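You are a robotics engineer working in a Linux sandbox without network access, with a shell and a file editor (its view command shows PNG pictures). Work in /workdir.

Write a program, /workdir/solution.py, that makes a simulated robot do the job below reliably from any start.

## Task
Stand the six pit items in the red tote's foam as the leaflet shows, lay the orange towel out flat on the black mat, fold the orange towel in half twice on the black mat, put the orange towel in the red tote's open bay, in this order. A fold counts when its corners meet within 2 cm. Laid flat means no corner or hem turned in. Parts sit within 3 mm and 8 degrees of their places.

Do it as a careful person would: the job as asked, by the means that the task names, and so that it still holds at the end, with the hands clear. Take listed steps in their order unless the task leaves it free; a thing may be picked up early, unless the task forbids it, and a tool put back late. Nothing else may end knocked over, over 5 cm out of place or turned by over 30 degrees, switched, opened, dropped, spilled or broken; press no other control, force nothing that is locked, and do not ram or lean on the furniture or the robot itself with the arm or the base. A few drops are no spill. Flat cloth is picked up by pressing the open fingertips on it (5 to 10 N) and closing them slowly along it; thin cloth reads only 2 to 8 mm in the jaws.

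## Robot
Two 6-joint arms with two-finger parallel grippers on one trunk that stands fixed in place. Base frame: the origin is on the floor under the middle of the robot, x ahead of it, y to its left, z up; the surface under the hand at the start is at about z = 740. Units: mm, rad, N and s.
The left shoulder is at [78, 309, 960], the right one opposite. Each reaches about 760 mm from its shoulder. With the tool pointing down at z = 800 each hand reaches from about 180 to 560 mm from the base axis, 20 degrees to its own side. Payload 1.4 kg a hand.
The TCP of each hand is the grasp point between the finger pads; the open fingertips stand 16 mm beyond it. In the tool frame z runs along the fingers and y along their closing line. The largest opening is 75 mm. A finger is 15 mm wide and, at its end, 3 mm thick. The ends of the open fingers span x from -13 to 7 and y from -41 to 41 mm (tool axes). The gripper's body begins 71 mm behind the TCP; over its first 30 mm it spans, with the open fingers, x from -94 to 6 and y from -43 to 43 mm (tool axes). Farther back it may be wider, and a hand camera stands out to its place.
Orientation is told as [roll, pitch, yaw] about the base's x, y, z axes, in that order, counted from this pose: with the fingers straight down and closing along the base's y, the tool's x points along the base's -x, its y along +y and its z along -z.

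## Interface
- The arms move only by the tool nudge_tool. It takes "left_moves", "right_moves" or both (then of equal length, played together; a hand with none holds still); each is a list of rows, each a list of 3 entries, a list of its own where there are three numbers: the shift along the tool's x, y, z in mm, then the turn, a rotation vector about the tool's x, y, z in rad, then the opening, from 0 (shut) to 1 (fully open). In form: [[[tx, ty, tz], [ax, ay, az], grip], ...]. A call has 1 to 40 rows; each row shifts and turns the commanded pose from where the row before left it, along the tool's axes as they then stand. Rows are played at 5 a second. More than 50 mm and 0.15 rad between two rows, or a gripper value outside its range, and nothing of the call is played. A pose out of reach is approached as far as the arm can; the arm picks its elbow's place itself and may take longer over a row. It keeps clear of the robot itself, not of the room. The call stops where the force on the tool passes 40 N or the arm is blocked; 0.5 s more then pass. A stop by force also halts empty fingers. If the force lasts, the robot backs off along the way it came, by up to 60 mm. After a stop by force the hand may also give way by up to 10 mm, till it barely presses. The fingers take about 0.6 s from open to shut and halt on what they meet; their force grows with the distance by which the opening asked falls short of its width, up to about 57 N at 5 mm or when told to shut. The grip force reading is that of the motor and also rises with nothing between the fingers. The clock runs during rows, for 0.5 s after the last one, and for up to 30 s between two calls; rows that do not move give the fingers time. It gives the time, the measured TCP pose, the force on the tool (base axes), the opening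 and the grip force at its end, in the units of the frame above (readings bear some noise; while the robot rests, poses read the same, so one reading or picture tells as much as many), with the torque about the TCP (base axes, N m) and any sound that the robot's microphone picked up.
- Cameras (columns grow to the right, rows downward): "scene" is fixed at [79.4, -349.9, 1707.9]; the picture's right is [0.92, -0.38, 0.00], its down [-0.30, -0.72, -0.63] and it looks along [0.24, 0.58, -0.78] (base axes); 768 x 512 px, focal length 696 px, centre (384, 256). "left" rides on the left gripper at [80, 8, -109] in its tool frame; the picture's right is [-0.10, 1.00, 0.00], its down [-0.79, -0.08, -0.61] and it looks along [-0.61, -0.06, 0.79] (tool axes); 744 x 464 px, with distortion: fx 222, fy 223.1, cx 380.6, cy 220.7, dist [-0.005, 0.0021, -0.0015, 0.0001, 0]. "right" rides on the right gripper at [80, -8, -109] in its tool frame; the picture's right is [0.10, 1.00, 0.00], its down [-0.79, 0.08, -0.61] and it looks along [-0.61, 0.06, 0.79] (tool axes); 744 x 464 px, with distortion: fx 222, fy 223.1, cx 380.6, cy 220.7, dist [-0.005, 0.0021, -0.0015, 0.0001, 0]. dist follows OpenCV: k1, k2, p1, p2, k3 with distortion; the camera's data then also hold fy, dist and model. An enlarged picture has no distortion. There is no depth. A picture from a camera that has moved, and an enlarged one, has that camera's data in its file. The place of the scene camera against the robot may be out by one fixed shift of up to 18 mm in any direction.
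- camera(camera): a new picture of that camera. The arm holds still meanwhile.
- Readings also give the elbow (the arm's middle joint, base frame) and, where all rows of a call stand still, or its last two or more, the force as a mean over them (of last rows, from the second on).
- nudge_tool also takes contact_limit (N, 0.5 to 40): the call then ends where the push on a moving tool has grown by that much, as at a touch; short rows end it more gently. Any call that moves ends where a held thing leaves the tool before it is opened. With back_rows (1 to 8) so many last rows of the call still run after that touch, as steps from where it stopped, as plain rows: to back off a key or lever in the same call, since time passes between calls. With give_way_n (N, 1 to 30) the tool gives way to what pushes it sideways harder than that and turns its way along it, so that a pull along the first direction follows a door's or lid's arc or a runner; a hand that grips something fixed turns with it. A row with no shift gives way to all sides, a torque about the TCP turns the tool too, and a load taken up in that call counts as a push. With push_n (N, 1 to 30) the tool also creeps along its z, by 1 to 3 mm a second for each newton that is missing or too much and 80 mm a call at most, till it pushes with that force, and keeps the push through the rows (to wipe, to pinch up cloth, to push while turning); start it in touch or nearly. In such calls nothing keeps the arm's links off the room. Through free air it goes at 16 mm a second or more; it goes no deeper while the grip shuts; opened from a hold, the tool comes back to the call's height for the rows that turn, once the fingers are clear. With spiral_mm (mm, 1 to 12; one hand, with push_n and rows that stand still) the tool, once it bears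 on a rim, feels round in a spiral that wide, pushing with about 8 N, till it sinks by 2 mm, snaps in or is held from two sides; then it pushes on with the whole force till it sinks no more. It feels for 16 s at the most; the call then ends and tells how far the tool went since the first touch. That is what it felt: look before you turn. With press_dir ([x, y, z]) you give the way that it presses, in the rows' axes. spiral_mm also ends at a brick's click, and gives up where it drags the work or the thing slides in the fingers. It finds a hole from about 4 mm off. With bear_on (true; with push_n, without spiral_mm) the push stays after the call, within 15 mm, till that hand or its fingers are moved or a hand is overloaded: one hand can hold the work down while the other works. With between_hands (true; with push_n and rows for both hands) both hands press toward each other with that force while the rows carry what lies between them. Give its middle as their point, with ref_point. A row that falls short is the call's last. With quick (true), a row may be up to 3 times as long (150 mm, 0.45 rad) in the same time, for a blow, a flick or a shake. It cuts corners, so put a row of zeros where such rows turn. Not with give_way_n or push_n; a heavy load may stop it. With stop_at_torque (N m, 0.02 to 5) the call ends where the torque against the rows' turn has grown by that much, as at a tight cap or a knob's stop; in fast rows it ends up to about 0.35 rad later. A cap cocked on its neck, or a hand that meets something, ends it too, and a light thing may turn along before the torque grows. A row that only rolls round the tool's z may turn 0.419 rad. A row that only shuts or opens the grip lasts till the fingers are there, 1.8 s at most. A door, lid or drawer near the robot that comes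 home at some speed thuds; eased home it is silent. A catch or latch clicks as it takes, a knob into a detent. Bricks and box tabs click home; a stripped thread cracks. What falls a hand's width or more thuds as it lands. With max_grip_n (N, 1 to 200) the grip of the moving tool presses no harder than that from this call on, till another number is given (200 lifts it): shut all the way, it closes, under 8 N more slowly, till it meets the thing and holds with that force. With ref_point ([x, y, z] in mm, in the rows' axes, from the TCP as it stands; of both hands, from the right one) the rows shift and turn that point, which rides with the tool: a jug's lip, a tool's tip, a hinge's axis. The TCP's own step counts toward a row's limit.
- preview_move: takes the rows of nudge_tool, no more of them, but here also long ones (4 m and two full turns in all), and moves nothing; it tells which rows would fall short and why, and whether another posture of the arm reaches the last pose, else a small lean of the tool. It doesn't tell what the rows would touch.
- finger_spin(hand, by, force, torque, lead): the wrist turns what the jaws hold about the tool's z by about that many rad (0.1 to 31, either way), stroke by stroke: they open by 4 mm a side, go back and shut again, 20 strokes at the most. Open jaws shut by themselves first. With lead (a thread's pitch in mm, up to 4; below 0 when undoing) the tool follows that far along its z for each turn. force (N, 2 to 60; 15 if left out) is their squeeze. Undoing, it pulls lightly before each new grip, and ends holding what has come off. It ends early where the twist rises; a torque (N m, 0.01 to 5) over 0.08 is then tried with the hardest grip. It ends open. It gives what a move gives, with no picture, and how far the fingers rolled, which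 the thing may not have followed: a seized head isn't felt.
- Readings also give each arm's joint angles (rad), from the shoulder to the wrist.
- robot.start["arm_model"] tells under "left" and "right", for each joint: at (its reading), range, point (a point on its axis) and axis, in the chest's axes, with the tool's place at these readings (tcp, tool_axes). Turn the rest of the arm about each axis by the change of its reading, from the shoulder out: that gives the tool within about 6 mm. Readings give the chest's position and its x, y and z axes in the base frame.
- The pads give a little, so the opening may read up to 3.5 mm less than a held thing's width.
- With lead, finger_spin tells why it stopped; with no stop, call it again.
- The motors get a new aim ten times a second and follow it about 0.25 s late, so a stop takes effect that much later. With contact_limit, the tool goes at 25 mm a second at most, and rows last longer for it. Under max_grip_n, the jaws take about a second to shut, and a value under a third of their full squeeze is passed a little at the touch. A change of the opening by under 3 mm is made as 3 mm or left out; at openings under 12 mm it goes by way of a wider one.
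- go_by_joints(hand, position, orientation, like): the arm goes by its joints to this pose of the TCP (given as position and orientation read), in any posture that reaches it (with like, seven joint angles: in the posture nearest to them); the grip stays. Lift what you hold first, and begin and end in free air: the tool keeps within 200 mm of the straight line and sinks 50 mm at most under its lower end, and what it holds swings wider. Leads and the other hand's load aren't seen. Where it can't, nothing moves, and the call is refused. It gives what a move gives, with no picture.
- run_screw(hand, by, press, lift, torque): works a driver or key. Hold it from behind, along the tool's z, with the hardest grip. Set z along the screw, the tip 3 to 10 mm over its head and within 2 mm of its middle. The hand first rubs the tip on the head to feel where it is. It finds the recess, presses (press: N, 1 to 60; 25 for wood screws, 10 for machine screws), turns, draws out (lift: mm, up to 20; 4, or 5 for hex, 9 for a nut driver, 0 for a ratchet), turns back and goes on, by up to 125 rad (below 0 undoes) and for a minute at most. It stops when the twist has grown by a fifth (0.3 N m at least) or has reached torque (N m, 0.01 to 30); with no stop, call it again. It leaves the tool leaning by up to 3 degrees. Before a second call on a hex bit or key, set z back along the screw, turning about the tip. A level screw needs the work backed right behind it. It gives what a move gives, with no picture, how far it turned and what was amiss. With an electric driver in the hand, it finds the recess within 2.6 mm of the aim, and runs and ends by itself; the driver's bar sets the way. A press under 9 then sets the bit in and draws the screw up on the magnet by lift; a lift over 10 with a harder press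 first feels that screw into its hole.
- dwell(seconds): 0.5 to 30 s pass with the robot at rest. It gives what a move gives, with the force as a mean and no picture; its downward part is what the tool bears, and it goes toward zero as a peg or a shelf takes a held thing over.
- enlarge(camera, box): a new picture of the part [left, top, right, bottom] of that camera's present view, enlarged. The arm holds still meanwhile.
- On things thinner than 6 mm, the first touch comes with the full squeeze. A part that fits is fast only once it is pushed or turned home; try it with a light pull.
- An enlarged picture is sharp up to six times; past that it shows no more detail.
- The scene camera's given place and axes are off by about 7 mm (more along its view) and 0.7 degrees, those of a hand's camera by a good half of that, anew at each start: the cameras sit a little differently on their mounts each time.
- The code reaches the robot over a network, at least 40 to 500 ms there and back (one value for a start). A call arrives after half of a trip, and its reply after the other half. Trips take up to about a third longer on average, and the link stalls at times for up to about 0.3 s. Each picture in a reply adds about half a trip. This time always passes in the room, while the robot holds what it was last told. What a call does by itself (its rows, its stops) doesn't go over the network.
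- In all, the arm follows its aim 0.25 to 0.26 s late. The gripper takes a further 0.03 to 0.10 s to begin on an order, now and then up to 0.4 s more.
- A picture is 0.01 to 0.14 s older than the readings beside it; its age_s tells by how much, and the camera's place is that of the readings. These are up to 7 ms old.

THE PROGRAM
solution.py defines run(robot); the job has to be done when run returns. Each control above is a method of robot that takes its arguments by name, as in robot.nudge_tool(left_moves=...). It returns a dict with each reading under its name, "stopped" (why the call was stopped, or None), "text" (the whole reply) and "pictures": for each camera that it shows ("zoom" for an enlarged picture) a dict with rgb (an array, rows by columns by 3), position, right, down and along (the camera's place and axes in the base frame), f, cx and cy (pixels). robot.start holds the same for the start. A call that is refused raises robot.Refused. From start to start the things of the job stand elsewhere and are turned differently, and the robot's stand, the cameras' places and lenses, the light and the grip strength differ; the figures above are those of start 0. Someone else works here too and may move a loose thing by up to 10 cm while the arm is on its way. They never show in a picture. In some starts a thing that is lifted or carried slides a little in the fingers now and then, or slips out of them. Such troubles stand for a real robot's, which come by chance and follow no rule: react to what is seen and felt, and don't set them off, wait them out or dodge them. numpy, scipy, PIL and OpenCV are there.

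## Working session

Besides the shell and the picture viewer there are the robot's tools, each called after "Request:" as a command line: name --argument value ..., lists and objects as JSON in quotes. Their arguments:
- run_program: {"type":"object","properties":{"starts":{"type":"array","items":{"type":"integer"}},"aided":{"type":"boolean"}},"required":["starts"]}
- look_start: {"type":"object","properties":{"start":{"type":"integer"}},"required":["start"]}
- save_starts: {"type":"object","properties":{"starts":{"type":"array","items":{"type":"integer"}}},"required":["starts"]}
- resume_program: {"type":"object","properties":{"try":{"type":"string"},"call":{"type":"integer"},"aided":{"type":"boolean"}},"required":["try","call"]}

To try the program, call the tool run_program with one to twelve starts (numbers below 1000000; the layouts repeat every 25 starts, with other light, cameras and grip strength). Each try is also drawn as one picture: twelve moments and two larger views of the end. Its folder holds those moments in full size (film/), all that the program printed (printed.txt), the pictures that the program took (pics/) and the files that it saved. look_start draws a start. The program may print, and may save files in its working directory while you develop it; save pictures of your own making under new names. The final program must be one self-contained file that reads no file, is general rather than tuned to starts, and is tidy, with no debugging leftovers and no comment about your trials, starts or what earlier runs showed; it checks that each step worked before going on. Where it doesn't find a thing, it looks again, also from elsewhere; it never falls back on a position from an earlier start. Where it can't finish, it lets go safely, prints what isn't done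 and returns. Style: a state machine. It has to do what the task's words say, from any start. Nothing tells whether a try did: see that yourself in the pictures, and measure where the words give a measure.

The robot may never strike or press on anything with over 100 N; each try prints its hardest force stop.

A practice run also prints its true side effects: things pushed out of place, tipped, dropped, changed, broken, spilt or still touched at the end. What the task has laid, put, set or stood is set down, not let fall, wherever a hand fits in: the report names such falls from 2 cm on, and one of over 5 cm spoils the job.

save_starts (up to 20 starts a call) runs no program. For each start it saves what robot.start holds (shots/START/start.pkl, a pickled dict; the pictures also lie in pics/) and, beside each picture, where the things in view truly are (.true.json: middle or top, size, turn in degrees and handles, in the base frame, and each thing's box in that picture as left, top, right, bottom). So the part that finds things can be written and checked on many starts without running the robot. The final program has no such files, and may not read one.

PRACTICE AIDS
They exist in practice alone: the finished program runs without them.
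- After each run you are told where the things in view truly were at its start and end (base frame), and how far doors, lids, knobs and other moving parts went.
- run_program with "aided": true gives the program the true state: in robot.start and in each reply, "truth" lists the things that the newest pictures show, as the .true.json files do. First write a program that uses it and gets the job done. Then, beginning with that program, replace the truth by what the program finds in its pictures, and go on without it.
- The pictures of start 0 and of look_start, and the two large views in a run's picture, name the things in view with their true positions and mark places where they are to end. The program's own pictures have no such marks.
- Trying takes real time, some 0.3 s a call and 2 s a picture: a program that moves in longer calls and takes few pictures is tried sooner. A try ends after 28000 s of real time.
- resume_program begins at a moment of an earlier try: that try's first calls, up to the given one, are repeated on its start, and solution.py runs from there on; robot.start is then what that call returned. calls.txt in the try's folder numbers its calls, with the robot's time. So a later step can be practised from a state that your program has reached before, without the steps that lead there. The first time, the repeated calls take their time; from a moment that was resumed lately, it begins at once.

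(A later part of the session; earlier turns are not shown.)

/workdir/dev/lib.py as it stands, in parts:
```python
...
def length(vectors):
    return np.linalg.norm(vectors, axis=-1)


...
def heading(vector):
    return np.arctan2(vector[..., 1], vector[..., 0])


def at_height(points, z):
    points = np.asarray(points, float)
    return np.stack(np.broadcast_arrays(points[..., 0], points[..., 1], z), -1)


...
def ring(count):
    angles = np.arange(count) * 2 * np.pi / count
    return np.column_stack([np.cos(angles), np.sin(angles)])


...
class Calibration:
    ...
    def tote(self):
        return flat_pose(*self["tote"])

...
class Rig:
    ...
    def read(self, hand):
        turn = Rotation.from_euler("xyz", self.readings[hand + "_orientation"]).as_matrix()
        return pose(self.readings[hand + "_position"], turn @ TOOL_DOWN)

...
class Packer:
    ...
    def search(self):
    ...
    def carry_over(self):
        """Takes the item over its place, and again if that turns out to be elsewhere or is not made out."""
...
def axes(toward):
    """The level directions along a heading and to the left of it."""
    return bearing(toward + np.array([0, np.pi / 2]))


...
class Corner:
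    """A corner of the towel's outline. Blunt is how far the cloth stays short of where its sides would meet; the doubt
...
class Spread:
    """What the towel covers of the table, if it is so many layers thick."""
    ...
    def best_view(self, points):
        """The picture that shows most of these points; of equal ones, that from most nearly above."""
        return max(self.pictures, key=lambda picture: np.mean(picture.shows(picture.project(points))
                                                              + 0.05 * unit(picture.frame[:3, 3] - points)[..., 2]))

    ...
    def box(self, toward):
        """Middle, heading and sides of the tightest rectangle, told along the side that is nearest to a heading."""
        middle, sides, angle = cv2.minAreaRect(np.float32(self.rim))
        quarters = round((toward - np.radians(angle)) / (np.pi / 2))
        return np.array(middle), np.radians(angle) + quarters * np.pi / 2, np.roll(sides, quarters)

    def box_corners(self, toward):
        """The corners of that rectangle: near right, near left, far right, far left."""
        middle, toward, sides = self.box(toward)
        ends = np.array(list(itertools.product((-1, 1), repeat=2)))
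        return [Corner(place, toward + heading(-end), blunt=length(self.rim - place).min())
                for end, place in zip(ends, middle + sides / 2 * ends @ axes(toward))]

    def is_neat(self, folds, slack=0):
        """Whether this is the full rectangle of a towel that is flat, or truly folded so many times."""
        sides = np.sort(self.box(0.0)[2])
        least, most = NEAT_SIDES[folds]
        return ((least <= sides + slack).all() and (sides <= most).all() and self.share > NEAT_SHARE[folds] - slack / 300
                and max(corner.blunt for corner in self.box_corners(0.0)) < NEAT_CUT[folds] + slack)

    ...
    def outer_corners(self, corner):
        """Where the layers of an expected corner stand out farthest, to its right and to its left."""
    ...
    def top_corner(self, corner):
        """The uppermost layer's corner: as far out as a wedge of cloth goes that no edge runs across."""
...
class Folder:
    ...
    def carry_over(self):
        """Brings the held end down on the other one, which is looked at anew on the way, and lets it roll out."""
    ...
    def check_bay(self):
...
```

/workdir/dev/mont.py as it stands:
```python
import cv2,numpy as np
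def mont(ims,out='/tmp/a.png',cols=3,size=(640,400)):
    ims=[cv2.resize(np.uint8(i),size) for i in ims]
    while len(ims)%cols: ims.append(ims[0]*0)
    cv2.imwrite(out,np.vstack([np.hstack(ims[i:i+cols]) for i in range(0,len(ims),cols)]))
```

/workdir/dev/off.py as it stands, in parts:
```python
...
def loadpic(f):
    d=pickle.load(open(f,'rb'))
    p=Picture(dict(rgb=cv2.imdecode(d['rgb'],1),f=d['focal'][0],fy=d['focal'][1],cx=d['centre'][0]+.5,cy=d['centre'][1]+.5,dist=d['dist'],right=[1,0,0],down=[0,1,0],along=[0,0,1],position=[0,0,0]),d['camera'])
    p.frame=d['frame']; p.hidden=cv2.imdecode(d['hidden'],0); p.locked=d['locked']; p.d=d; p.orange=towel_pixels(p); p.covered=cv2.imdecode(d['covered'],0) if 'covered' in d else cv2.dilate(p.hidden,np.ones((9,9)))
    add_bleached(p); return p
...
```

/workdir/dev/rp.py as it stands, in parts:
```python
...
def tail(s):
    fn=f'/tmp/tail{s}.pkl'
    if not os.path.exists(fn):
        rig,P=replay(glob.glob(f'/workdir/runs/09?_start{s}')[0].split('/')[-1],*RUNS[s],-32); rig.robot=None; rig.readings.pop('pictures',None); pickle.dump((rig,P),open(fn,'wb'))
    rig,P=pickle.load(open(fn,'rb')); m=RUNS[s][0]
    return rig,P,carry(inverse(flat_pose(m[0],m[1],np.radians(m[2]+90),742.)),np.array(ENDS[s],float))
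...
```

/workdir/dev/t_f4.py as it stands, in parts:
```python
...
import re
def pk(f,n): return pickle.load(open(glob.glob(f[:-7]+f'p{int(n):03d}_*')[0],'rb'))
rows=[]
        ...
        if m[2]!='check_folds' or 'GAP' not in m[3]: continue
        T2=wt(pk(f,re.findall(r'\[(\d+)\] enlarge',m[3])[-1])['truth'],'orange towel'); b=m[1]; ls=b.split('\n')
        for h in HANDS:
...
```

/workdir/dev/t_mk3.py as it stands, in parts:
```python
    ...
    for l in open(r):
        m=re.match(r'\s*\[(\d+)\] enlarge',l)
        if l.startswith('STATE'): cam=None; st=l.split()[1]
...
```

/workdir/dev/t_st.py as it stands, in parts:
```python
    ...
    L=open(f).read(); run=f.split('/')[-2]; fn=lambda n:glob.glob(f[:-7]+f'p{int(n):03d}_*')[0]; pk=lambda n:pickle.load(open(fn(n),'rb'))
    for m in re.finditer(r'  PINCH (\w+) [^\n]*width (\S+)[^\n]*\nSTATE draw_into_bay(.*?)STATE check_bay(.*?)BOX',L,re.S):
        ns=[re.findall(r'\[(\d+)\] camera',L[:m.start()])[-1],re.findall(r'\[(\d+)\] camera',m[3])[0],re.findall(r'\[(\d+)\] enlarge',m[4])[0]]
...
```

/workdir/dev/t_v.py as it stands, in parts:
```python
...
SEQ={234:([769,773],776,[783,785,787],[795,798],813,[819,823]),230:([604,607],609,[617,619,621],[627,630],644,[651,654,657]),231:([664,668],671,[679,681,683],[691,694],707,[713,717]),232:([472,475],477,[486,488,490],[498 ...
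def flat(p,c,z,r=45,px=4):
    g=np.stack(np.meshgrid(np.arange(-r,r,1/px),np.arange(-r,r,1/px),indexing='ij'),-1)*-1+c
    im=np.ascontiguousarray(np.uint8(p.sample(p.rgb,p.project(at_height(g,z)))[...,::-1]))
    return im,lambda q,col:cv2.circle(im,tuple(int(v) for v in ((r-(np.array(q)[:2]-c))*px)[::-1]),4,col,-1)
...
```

View /tmp/a.png

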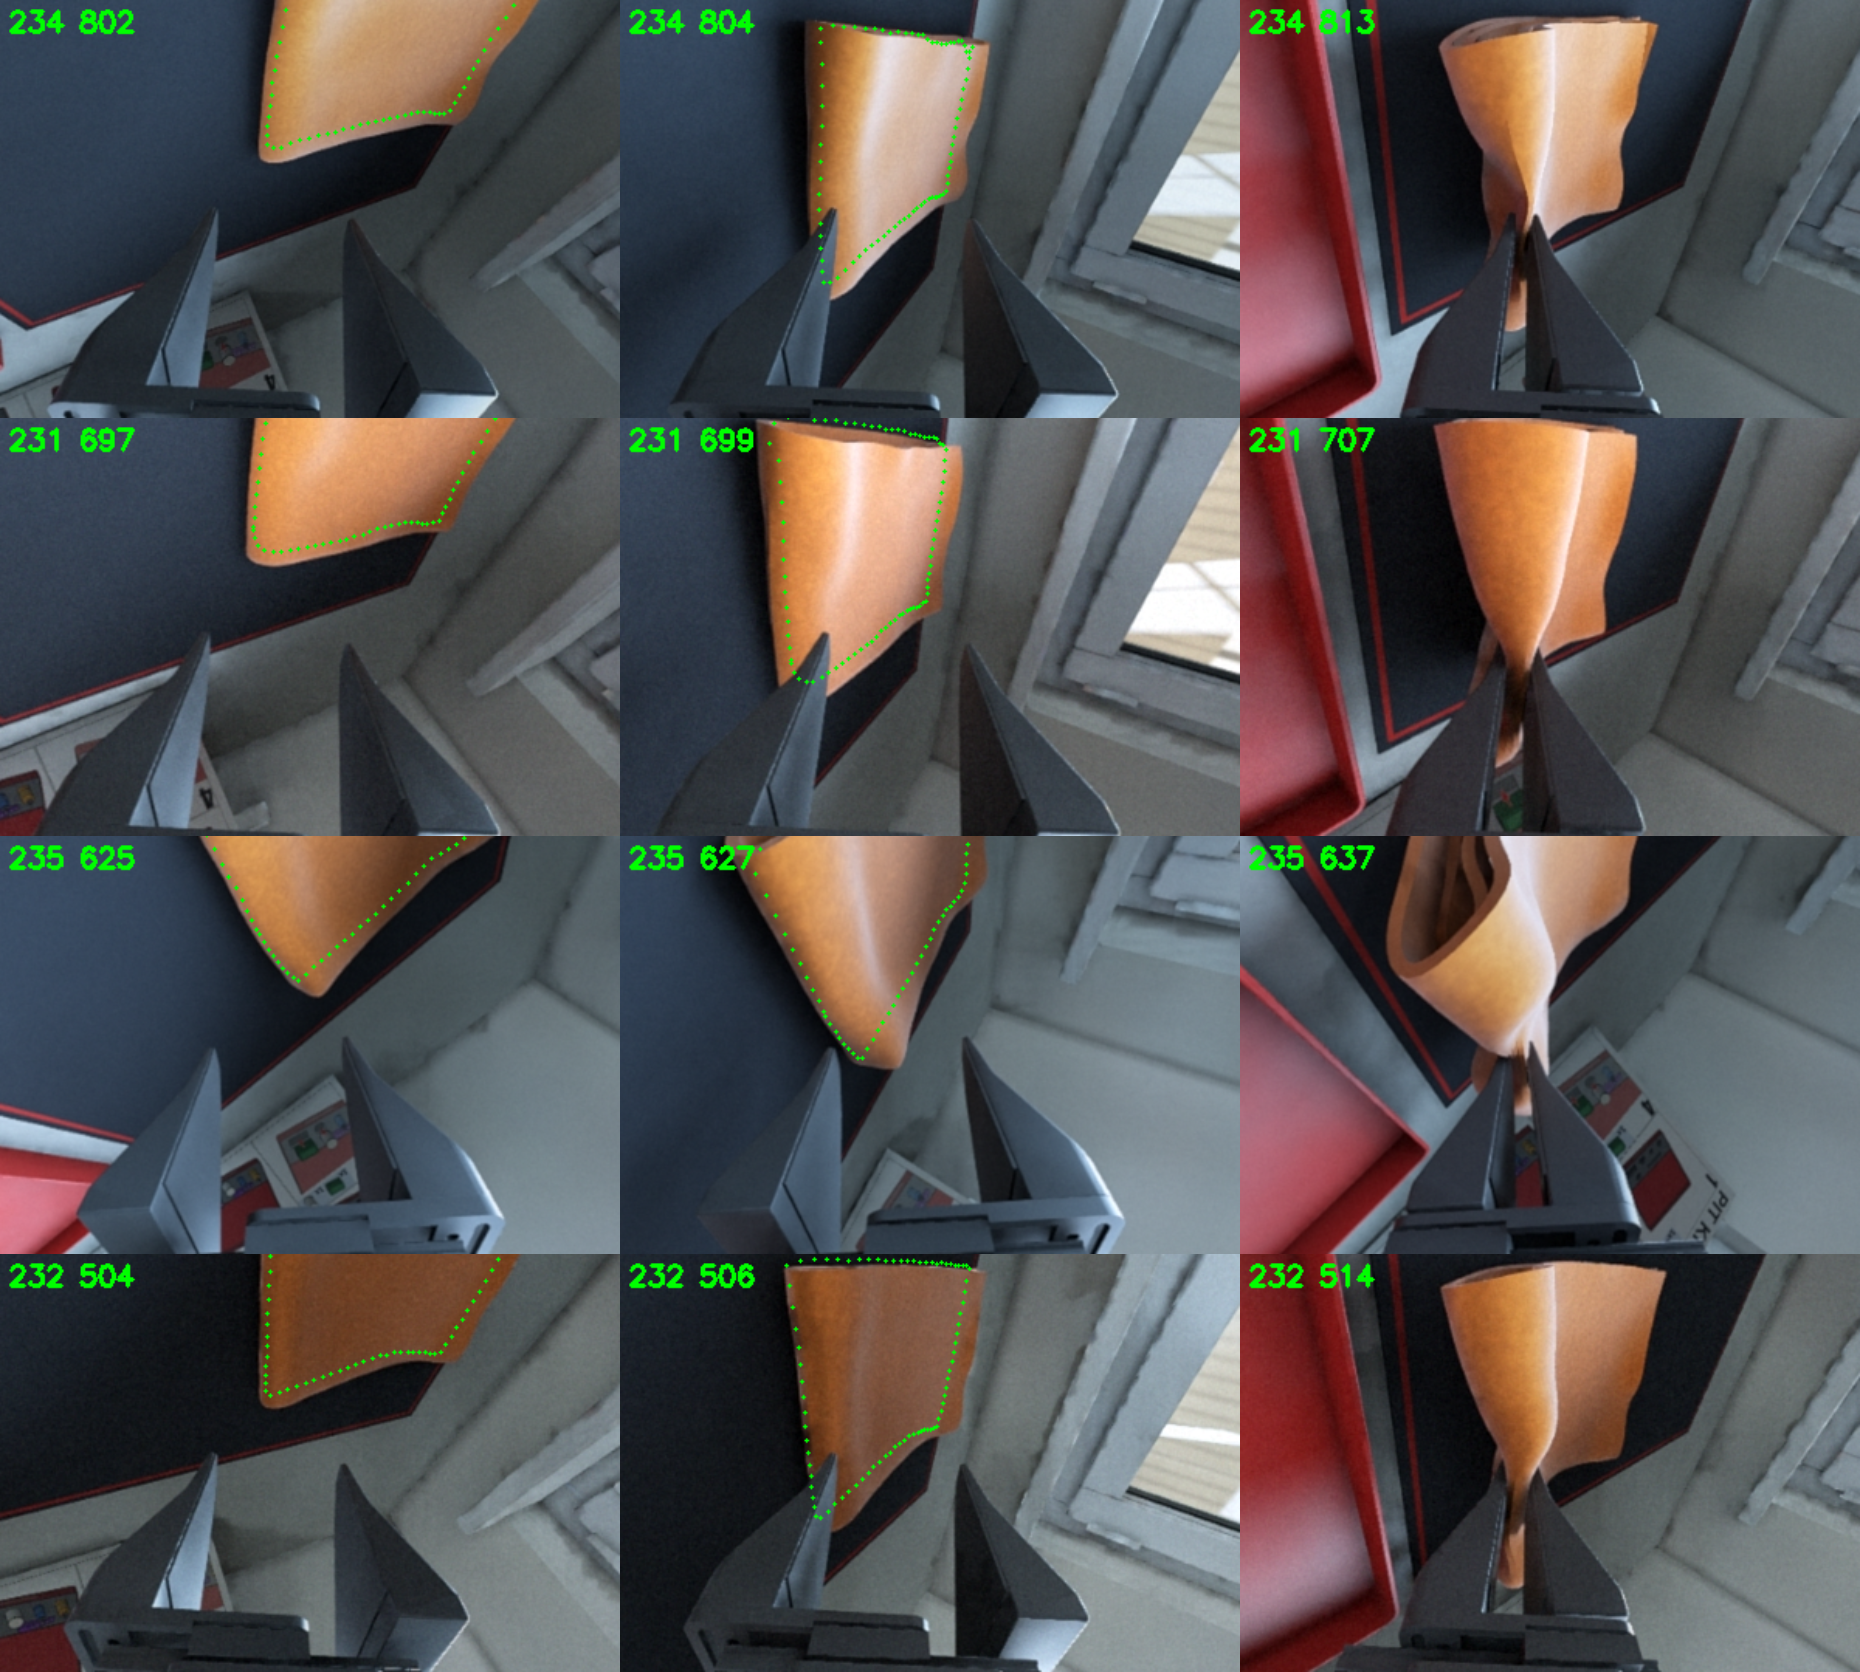

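```bash
cd /workdir/dev; cat > t_v2.py <<'EOF'
from t_v import *
ims=[]; rows=[]
def bay(tag,pics,E,tote):
    S=Spread(pics,4); tw=heading(tote[:3,0])+np.pi/2; pl,tw,sd=S.box(tw); c=S.box_corners(tw)[3]; A=axes(tw)
    E=E[E[:,2].argsort()]; o=E[:2,:2].mean(0); r=lambda x:((np.array(x)-o)@A.T).round(0).astype(int).tolist()
    try: top=S.top_corner(c).place
    except StepFailed: print(tag,'no top'); return
    oc=S.outer_corners(c); pl=np.vstack([top,oc]); g=length(pl[:,None]-pl).max()
    print(tag,'true %.0f est %.0f'%(length(E[:,None,:2]-E[:,:2]).max(),g),'neat',int(S.is_neat(2)),sd.round(0),'top',r(top),'out',r(oc),'| true',r(E[:,:2]))
    p=S.best_view(at_height(o+20*ring(8),20.)); im,dot=flat(p,o,15.,px=3); [dot(x,(255,0,0)) for x in E]; dot(top,(0,255,0)); [dot(x,(0,0,0)) for x in oc]; cv2.putText(im,str(tag),(5,20),0,.7,(255,255,255),2); ims.append(im)
for s in sorted(SEQ):
    rig,P,E=tail(s); bay(s,[P[n] for n in SEQ[s][5]],E,rig.calibration.tote)
for f in sorted(glob.glob('/workdir/runs/089*/log.txt')+glob.glob('/workdir/runs/09[01]*/log.txt')):
    L=open(f).read(); m=re.search(r'STATE check_bay(.*?)BOX',L,re.S)
    if m:
        pics=[loadpic(glob.glob(f[:-7]+f'p{int(n):03d}_*')[0]) for n in re.findall(r'\[(\d+)\] enlarge',m[1])]
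        bay(f.split('/')[-2][9:],pics,wt(pics[0].d['truth'],'orange towel'),pics[0].d['tote'])
mont(ims,cols=7,size=(270,270))
EOF
python3 t_v2.py; cat > t_v3.py <<'EOF'
from t_v import *
for f in sorted(glob.glob('/workdir/runs/089*/log.txt')+glob.glob('/workdir/runs/09[01]*/log.txt')):
    L=open(f).read(); lp=lambda n:loadpic(glob.glob(f[:-7]+f'p{int(n):03d}_*')[0])
    for m in re.finditer(r'STATE carry_over(.*?)STATE (\w+)(.*?)BOX',L,re.S):
        if m[2]!='check_folds': continue
        land=lp(re.findall(r'\[(\d+)\] camera',m[1])[-1]); pics=[lp(n) for n in re.findall(r'\[(\d+)\] enlarge',m[3])]
        E=wt(pics[0].d['truth'],'orange towel'); E0=wt(land.d['truth'],'orange towel'); low=E0[:,2].argsort()[:2]; up=E0[:,2].argsort()[2:]; up=up[E[up,2].argsort()]
        S=Spread(pics,4); pl,tw,sd=S.box(np.pi/2); c=S.box_corners(tw)[3]; A=axes(tw); o=E[low,:2].mean(0); r=lambda x:((np.array(x)-o)@A.T).round(0).astype(int).tolist()
        lc=Spread([land],2).outer_corners(Corner(E0[low,:2].mean(0),c.inward)); top=S.top_corner(c).place; oc=S.outer_corners(c)
        G=lambda *p:length(np.vstack(p)[:,None]-np.vstack(p)).max()
        print(f.split('/')[-2][9:],'true %.0f old %.0f new %.0f'%(G(E[:,:2]),G(lc,top,oc[0]),G(lc,top,oc)),'neat',int(S.is_neat(2)),'low',r(lc),'top',r(top),'out',r(oc),'| true',r(E[low,:2]),r(E[up,:2]))
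EOF
python3 t_v3.py
```

```text
225 true 19 est 19 neat 1 [206. 147.] top [-10, -5] out [[8, -12], [-3, 0]] | true [[1, -1], [-1, 1], [9, -10], [-8, -4]]
226 true 9 est 4 neat 1 [196. 143.] top [-5, 5] out [[-1, 3], [-4, 5]] | true [[-2, 2], [2, -2], [0, 3], [-4, 5]]
227 true 13 est 16 neat 1 [202. 148.] top [1, -5] out [[2, -13], [-8, 0]] | true [[-1, -1], [1, 1], [6, -5], [-6, -2]]
228 true 13 est 13 neat 1 [199. 147.] top [-12, 2] out [[-4, -8], [-12, 2]] | true [[-1, 0], [1, 0], [0, -6], [-11, 2]]
229 true 9 est 5 neat 1 [200. 148.] top [-4, -2] out [[-1, 1], [-3, 3]] | true [[-1, 3], [1, -3], [-1, -6], [-4, -2]]
230 true 8 est 9 neat 0 [202. 124.] top [-2, -24] out [[4, -19], [4, -18]] | true [[-2, 1], [2, -1], [5, -3], [-2, 0]]
231 true 9 est 12 neat 1 [196. 157.] top [-9, -1] out [[1, -6], [-9, 1]] | true [[-2, 1], [2, -1], [0, -5], [-7, 0]]
232 true 11 est 7 neat 1 [205. 144.] top [-6, 5] out [[-1, 0], [-5, 6]] | true [[-2, 1], [2, -1], [3, 4], [-6, 6]]
233 true 16 est 13 neat 1 [203. 144.] top [-10, 10] out [[2, 4], [-1, 7]] | true [[-2, 1], [2, -1], [4, 6], [-10, 9]]
234 true 26 est 22 neat 1 [204. 140.] top [-26, 0] out [[-4, -3], [-6, -1]] | true [[-1, -1], [1, 1], [-25, 0], [-14, -3]]
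235 true 9 est 87 neat 0 [202. 138.] top [-78, 18] out [[5, -8], [5, -8]] | true [[-2, 1], [2, -1], [-4, 5], [-5, 2]]
236 true 35 est 33 neat 1 [197. 148.] top [-14, 10] out [[-8, -1], [-35, 19]] | true [[-4, 1], [4, -1], [-23, 22], [-13, 10]]
150 true 13 est 9 neat 1 [201. 143.] top [0, -1] out [[6, -6], [0, 0]] | true [[-3, 2], [3, -2], [8, -6], [1, -1]]
151 true 11 est 9 neat 1 [203. 141.] top [-3, -3] out [[6, -4], [5, -3]] | true [[-2, 2], [2, -2], [7, -3], [-3, -2]]
153 true 21 est 19 neat 1 [202. 144.] top [-18, 6] out [[0, -1], [-16, 7]] | true [[-1, 2], [1, -2], [-4, 1], [-18, 7]]
154 true 25 est 51 neat 1 [205. 146.] top [-28, 7] out [[2, -32], [-29, 9]] | true [[-6, 4], [6, -4], [-17, 7], [-13, 7]]
156 true 22 est 28 neat 0 [205. 156.] top [-18, 2] out [[4, -15], [-17, 4]] | true [[-5, 2], [5, -2], [-9, 3], [-17, 3]]
159 true 14 est 14 neat 0 [196. 146.] top [-6, -4] out [[5, -10], [-5, -1]] | true [[-2, 3], [2, -3], [5, -10], [-7, -4]]
162 true 14 est 13 neat 1 [200. 142.] top [-11, 0] out [[2, -2], [1, -1]] | true [[-1, -2], [1, 2], [3, -1], [-11, 0]]
163 true 23 est 26 neat 1 [202. 141.] top [1, -1] out [[4, -2], [-19, 9]] | true [[8, -9], [-8, 9], [9, -8], [2, -2]]
164 true 9 est 12 neat 1 [201. 144.] top [-8, 1] out [[1, -7], [-9, 1]] | true [[0, 1], [0, -1], [1, -3], [-7, 0]]
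175 true 21 est 34 neat 0 [168. 146.] top [-2, -28] out [[-2, -12], [-20, 0]] | true [[-8, 3], [8, -3], [9, -8], [-4, -7]]
177 true 9 est 7 neat 1 [195. 145.] top [-5, 0] out [[-1, -3], [-6, 1]] | true [[-4, 2], [4, -2], [-2, 1], [-6, 0]]
178 true 15 est 6 neat 1 [198. 143.] top [-7, 8] out [[-3, 4], [-6, 8]] | true [[-3, 3], [3, -3], [-2, 6], [-8, 7]]
179 true 28 est 2 neat 1 [203. 147.] top [0, 16] out [[0, 14], [-1, 15]] | true [[-6, 12], [6, -12], [5, -4], [0, 16]]
181 true 33 est 26 neat 0 [210. 144.] top [-20, 3] out [[3, -10], [-18, 4]] | true [[-8, 4], [8, -4], [-23, 6], [-19, 2]]
188 true 17 est 16 neat 1 [201. 148.] top [-7, -9] out [[-5, -10], [-16, 1]] | true [[-2, 5], [2, -5], [1, -10], [-5, -11]]
193 true 21 est 8 neat 1 [199. 149.] top [-15, 8] out [[-8, 2], [-10, 4]] | true [[-1, 5], [1, -5], [-5, 2], [-15, 8]]
197 true 14 est 19 neat 1 [197. 143.] top [0, 5] out [[1, -8], [-9, 9]] | true [[-3, 2], [3, -2], [-2, 11], [1, 5]]
200 true 15 est 19 neat 1 [205. 142.] top [-8, -1] out [[11, -6], [10, -4]] | true [[-2, 2], [2, -2], [5, -5], [-9, -1]]
201 true 19 est 19 neat 1 [204. 141.] top [-16, 5] out [[1, -3], [-14, 5]] | true [[-2, 1], [2, -1], [3, -1], [-15, 5]]
202 true 23 est 27 neat 1 [203. 140.] top [-23, -23] out [[-9, -4], [-13, 1]] | true [[-2, 1], [2, -1], [-15, 2], [-22, 3]]
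203 true 10 est 10 neat 1 [201. 144.] top [-8, 2] out [[-2, -5], [-9, 2]] | true [[-1, 1], [1, -1], [1, -2], [-8, 2]]
204 true 22 est 24 neat 1 [207. 153.] top [-19, 4] out [[2, -8], [-5, 4]] | true [[-3, 5], [3, -5], [-15, -7], [-18, 3]]
206 true 21 est 19 neat 1 [207. 139.] top [-15, 3] out [[1, -8], [-14, 4]] | true [[-6, 4], [6, -4], [-12, 3], [-14, 1]]
214 true 12 est 84 neat 0 [197. 138.] top [-81, 23] out [[-1, -4], [-2, -3]] | true [[-1, 0], [1, 0], [1, -1], [-9, 4]]
215 true 16 est 16 neat 1 [200. 146.] top [-2, -2] out [[13, -6], [11, -3]] | true [[0, -3], [0, 3], [14, -4], [-1, -2]]
216 true 22 est 22 neat 1 [202. 148.] top [-21, -2] out [[-2, -13], [-10, -1]] | true [[-1, -1], [1, 1], [2, -12], [-19, -3]]
220 true 16 est 19 neat 1 [197. 141.] top [-9, -12] out [[5, 0], [4, 1]] | true [[-3, 1], [3, -1], [8, 1], [-8, 4]]
150 true 14 old 13 new 13 neat 1 low [[2, -6], [-4, 1]] top [1, 0] out [[6, -8], [1, 0]] | true [[-2, 1], [2, -1]] [[10, -5], [2, -1]]
151 true 22 old 18 new 20 neat 1 low [[2, -2], [1, -1]] top [1, 3] out [[17, -5], [-1, 3]] | true [[3, 0], [-3, 0]] [[18, -4], [1, 2]]
151 true 10 old 11 new 11 neat 1 low [[3, -7], [-3, 0]] top [-4, -9] out [[5, -6], [4, -5]] | true [[-2, 2], [2, -2]] [[6, -4], [-4, -9]]
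152 true 16 old 18 new 18 neat 1 low [[0, -3], [-1, -2]] top [-2, 2] out [[14, -6], [-3, 1]] | true [[1, 0], [-1, 0]] [[14, -4], [-1, 0]]
152 true 22 old 18 new 18 neat 1 low [[2, -5], [1, -4]] top [0, -4] out [[18, -6], [16, -5]] | true [[3, -1], [-3, 1]] [[18, -5], [0, -4]]
153 true 25 old 26 new 26 neat 1 low [[2, -4], [-3, -1]] top [5, -3] out [[23, -3], [21, -1]] | true [[2, -3], [-2, 3]] [[22, -1], [6, -4]]
153 true 14 old 14 new 14 neat 1 low [[0, -2], [-2, -1]] top [2, 3] out [[12, -4], [0, 3]] | true [[0, 0], [0, 0]] [[13, -4], [3, 2]]
153 true 9 old 8 new 9 neat 1 low [[-5, -1], [-7, 1]] top [-6, 4] out [[0, -2], [-7, 4]] | true [[-2, 1], [2, -1]] [[-5, 4], [-6, 1]]
154 true 21 old 15 new 18 neat 1 low [[1, -6], [-4, 2]] top [-10, 3] out [[-9, -2], [-14, 4]] | true [[-2, 2], [2, -2]] [[-16, 8], [-8, 3]]
156 true 21 old 17 new 17 neat 1 low [[-3, -1], [-3, 0]] top [-13, 1] out [[1, -9], [-4, -1]] | true [[3, -1], [-3, 1]] [[11, -7], [-10, -3]]
159 true 15 old 18 new 25 neat 1 low [[0, -1], [-1, 1]] top [4, -11] out [[9, -13], [-11, 1]] | true [[-3, 4], [3, -4]] [[4, -9], [-3, -5]]
162 true 8 old 7 new 7 neat 1 low [[-3, -5], [-5, -3]] top [-7, -1] out [[0, -1], [-1, -1]] | true [[1, -2], [-1, 2]] [[1, 2], [-6, -2]]
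163 true 23 old 25 new 25 neat 1 low [[3, -10], [-3, -6]] top [0, 0] out [[13, 13], [13, 13]] | true [[0, -1], [0, 1]] [[-18, 13], [-2, 0]]
164 true 8 old 5 new 5 neat 1 low [[0, 0], [-2, 1]] top [-6, -1] out [[-2, 0], [-3, 1]] | true [[1, 2], [-1, -2]] [[1, -5], [-6, -2]]
165 true 29 old 27 new 27 neat 1 low [[2, -5], [-4, 0]] top [6, -1] out [[23, -6], [22, -5]] | true [[3, -3], [-3, 3]] [[8, 0], [25, -5]]
170 true 19 old 21 new 24 neat 1 low [[-7, 0], [-9, 1]] top [-6, -9] out [[5, -15], [-17, -4]] | true [[1, 2], [-1, -2]] [[-14, -10], [-7, -15]]
170 true 18 old 25 new 25 neat 1 low [[-12, 5], [-14, 7]] top [-12, 1] out [[3, -12], [-11, 0]] | true [[-1, 6], [1, -6]] [[7, -9], [-8, 1]]
175 true 26 old 28 new 35 neat 1 low [[8, -7], [-10, 3]] top [11, -13] out [[12, -14], [-20, 1]] | true [[-8, 4], [8, -4]] [[7, -7], [12, -13]]
177 true 10 old 15 new 15 neat 1 low [[4, -8], [-5, 3]] top [-7, 2] out [[3, -4], [-5, 3]] | true [[-3, 3], [3, -3]] [[-3, 2], [-6, 1]]
178 true 14 old 19 new 19 neat 1 low [[3, -8], [-4, 2]] top [-8, 6] out [[2, -5], [-5, 5]] | true [[-3, 3], [3, -3]] [[-4, 6], [-8, 6]]
179 true 21 old 23 new 23 neat 1 low [[6, -12], [-8, 8]] top [4, 10] out [[4, 9], [3, 10]] | true [[-6, 9], [6, -9]] [[2, -2], [5, 10]]
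180 true 16 old 18 new 18 neat 1 low [[2, -8], [-7, 0]] top [5, -1] out [[11, -2], [10, -2]] | true [[-3, 2], [3, -2]] [[12, -2], [3, -2]]
180 true 18 old 18 new 21 neat 1 low [[4, -6], [-7, 1]] top [7, -10] out [[9, -6], [-9, 2]] | true [[-5, 3], [5, -3]] [[9, -5], [7, -11]]
181 true 14 old 11 new 17 neat 1 low [[-2, -3], [-3, -2]] top [-7, -10] out [[-5, -14], [-14, 0]] | true [[-2, 3], [2, -3]] [[-10, -6], [-11, -8]]
181 true 26 old 21 new 29 neat 1 low [[0, -18], [-9, 1]] top [-9, -2] out [[-6, -6], [-18, 4]] | true [[-6, 6], [6, -6]] [[-18, 5], [-13, 0]]
188 true 29 old 28 new 28 neat 1 low [[-2, -4], [-5, 2]] top [-16, -23] out [[7, -20], [-8, 3]] | true [[-2, 3], [2, -3]] [[-20, -20], [-7, -9]]
188 true 19 old 20 new 25 neat 1 low [[-3, 5], [-4, 6]] top [-1, -13] out [[4, -9], [-15, 6]] | true [[-4, 7], [4, -7]] [[3, -6], [-3, -12]]
193 true 20 old 25 new 25 neat 1 low [[2, -14], [-6, 5]] top [-12, 6] out [[-1, -7], [-8, 5]] | true [[-3, 6], [3, -6]] [[-7, 4], [-13, 6]]
195 true 34 old 20 new 20 neat 1 low [[-2, 0], [-2, 0]] top [-17, 13] out [[-15, 12], [-16, 13]] | true [[-5, 15], [5, -15]] [[-14, 14], [-15, 12]]
195 true 19 old 21 new 21 neat 1 low [[2, -13], [-7, 4]] top [-8, 6] out [[-6, 3], [-8, 6]] | true [[-5, 5], [5, -5]] [[-10, 5], [-12, 4]]
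196 true 20 old 20 new 20 neat 1 low [[3, -8], [-5, 1]] top [10, -4] out [[14, -5], [13, -4]] | true [[-3, 3], [3, -3]] [[15, -4], [9, -4]]
196 true 20 old 22 new 22 neat 1 low [[3, -5], [-9, 1]] top [12, -6] out [[11, -2], [10, -1]] | true [[6, -3], [-6, 3]] [[12, 2], [12, -6]]
197 true 15 old 11 new 20 neat 1 low [[0, -8], [-5, 2]] top [-2, 4] out [[1, 1], [-4, 12]] | true [[-3, 3], [3, -3]] [[-2, 12], [0, 2]]
200 true 14 old 17 new 17 neat 1 low [[2, -11], [-5, 3]] top [1, -2] out [[10, -5], [9, -4]] | true [[-3, 4], [3, -4]] [[9, -3], [-1, -3]]
201 true 12 old 11 new 13 neat 1 low [[3, -6], [-5, 1]] top [-4, 0] out [[5, -5], [-6, 1]] | true [[-4, 2], [4, -2]] [[6, -4], [-3, -1]]
202 true 14 old 14 new 14 neat 1 low [[-9, 0], [-11, 1]] top [-14, 0] out [[0, -2], [-5, 1]] | true [[-2, 1], [2, -1]] [[-6, 0], [-12, -3]]
203 true 6 old 8 new 8 neat 1 low [[2, -7], [-4, -1]] top [-3, -1] out [[2, -1], [1, -1]] | true [[-2, 1], [2, -1]] [[2, -1], [-4, -1]]
204 true 25 old 26 new 32 neat 1 low [[7, -12], [-11, 7]] top [3, -5] out [[4, -7], [-20, 6]] | true [[9, -9], [-9, 9]] [[-6, 0], [4, -6]]
204 true 17 old 10 new 17 neat 1 low [[-3, 2], [-5, 3]] top [-7, -1] out [[-3, -7], [-18, 2]] | true [[-3, 5], [3, -5]] [[-9, -10], [-8, -2]]
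206 true 14 old 16 new 16 neat 1 low [[1, -9], [-9, 4]] top [-1, -5] out [[2, -8], [-6, 3]] | true [[5, -5], [-5, 5]] [[-4, 3], [-9, -2]]
213 true 17 old 22 new 35 neat 0 low [[7, -14], [-8, 3]] top [2, -7] out [[4, -11], [-22, 7]] | true [[6, -6], [-6, 6]] [[2, -7], [-1, -6]]
213 true 14 old 20 new 24 neat 1 low [[7, -16], [-6, -1]] top [3, -4] out [[5, -9], [-7, 3]] | true [[-5, 5], [5, -5]] [[2, -3], [2, -4]]
214 true 9 old 9 new 10 neat 1 low [[0, -3], [-1, -2]] top [-6, 4] out [[2, -2], [-7, 3]] | true [[0, -1], [0, 1]] [[2, -1], [-6, 3]]
215 true 24 old 23 new 23 neat 1 low [[3, -7], [-4, 1]] top [5, -1] out [[19, -2], [18, -2]] | true [[3, -4], [-3, 4]] [[5, -3], [20, -1]]
215 true 20 old 19 new 19 neat 1 low [[2, -7], [-4, 2]] top [-1, -2] out [[14, -5], [12, -4]] | true [[3, -4], [-3, 4]] [[16, -4], [0, -4]]
216 true 10 old 11 new 11 neat 1 low [[0, -5], [-4, 0]] top [-3, 0] out [[5, -7], [0, 0]] | true [[-2, 0], [2, 0]] [[6, -6], [-2, -2]]
220 true 13 old 14 new 14 neat 1 low [[-7, 1], [-8, 2]] top [-6, 0] out [[6, -2], [5, -1]] | true [[-2, 1], [2, -1]] [[8, 0], [-6, 0]]
```

View /tmp/a.png

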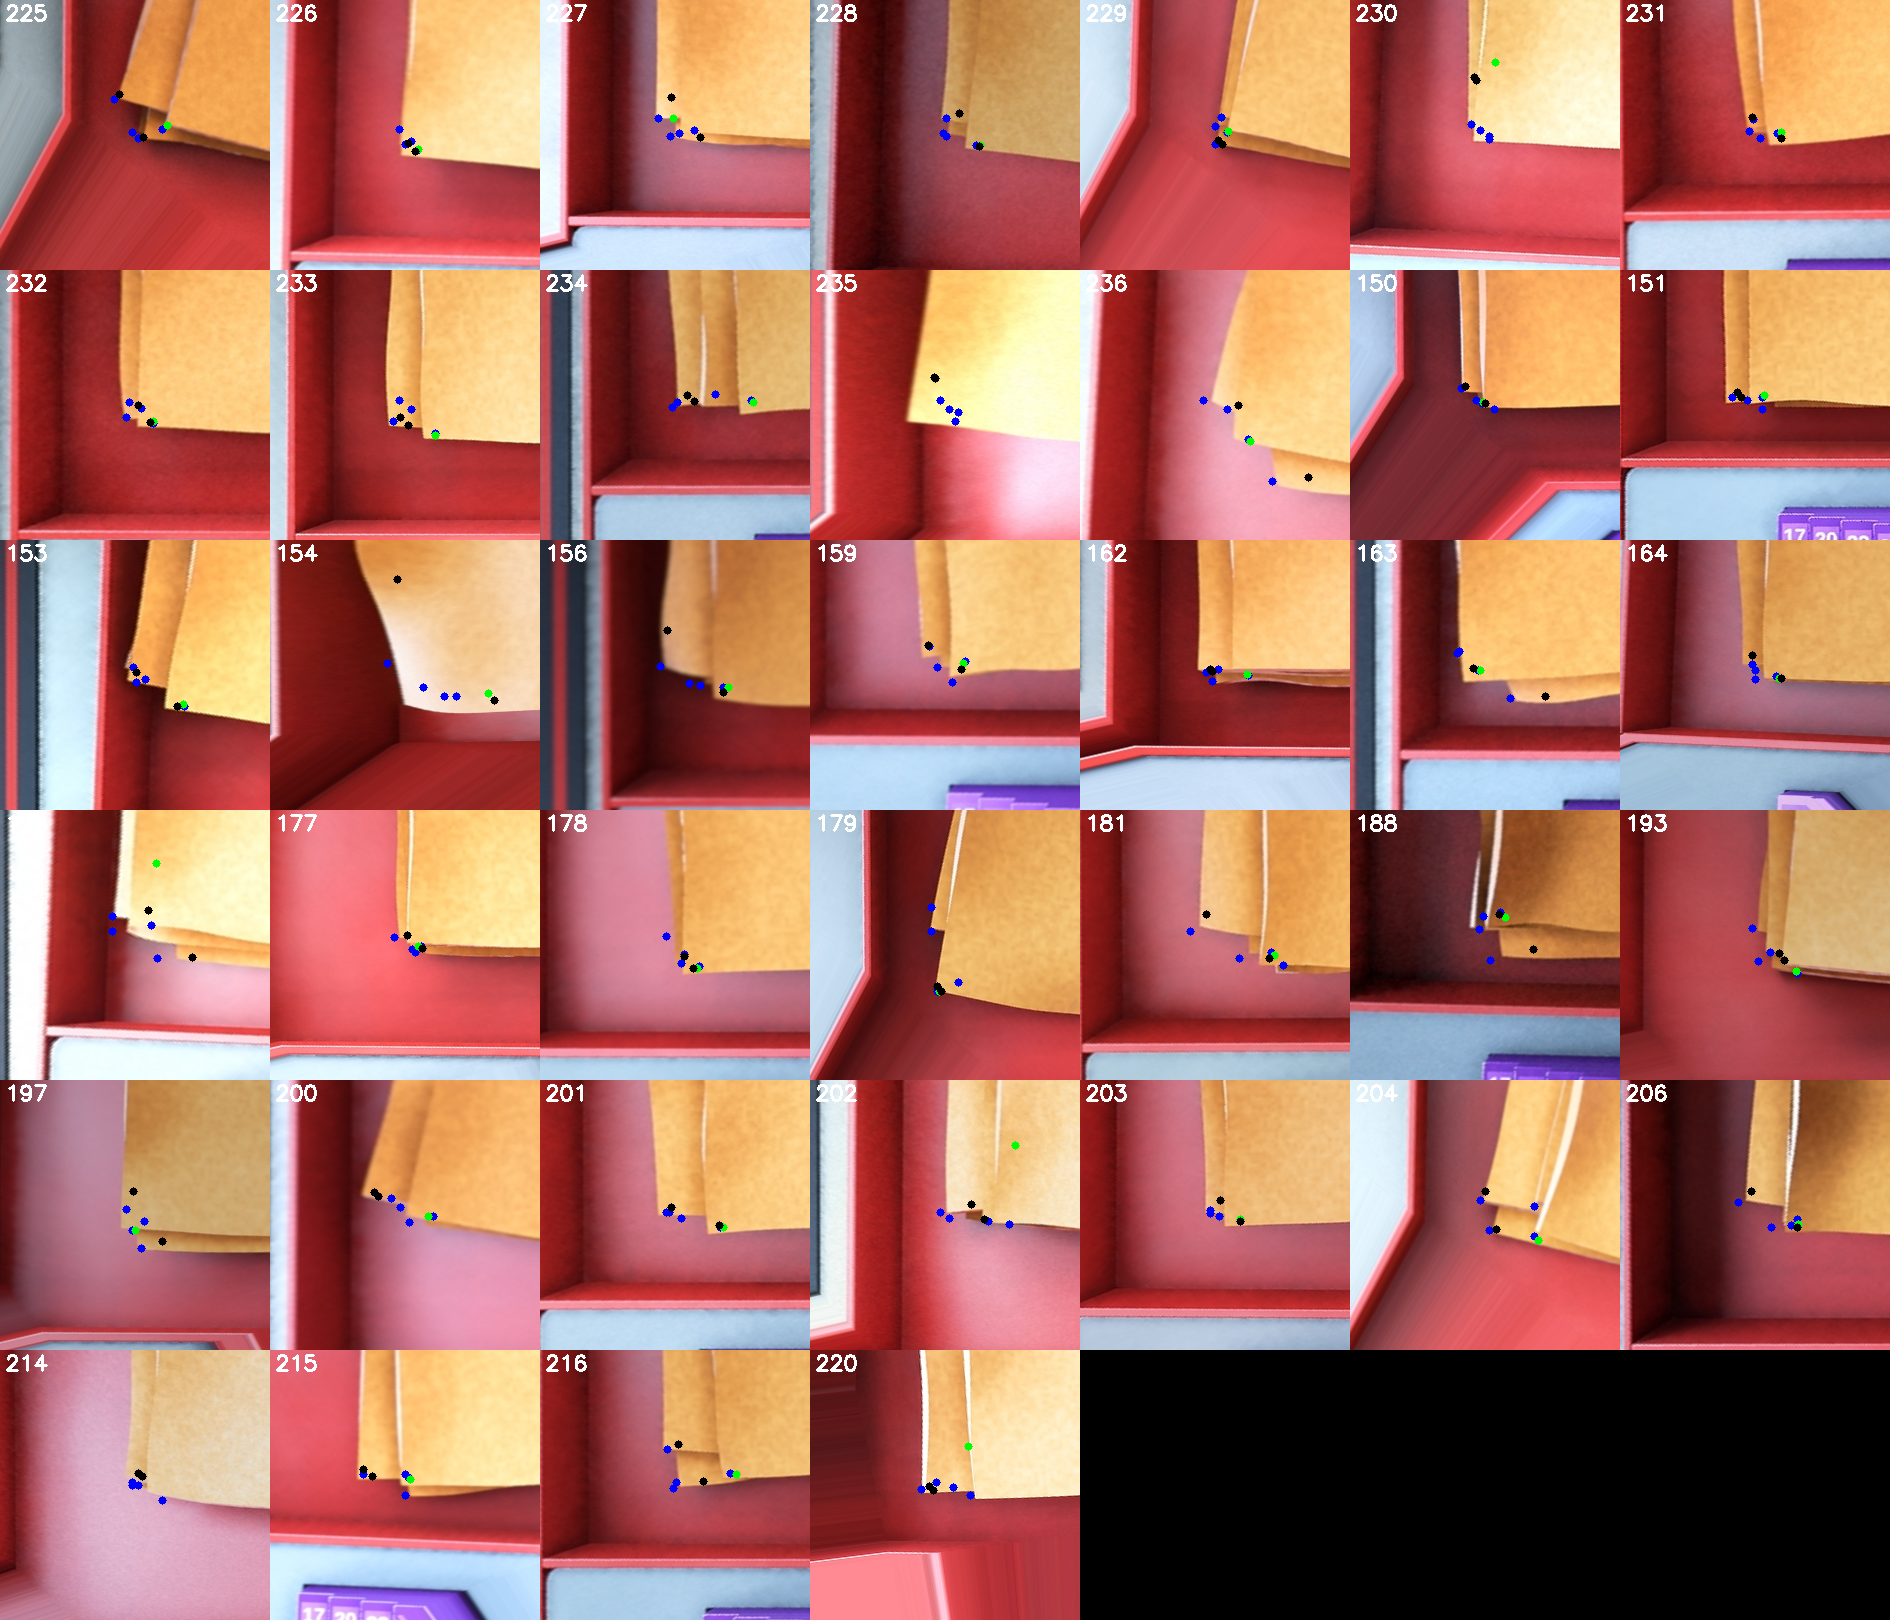

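```bash
cd /workdir/dev; python3 - <<'EOF'
import glob,os,cv2
from mont import mont
fs=sorted(glob.glob('/workdir/runs/092_start234/pics/*.png'),key=lambda f:int(os.path.basename(f).split('_')[0]))
ims=[]
for f in fs[8:98]:
    im=cv2.resize(cv2.imread(f),(200,125)); cv2.putText(im,os.path.basename(f)[:5],(2,12),0,.45,(0,255,0),1); ims.append(im)
mont(ims,cols=9,size=(200,125))
EOF
```

```text
(no output)
```

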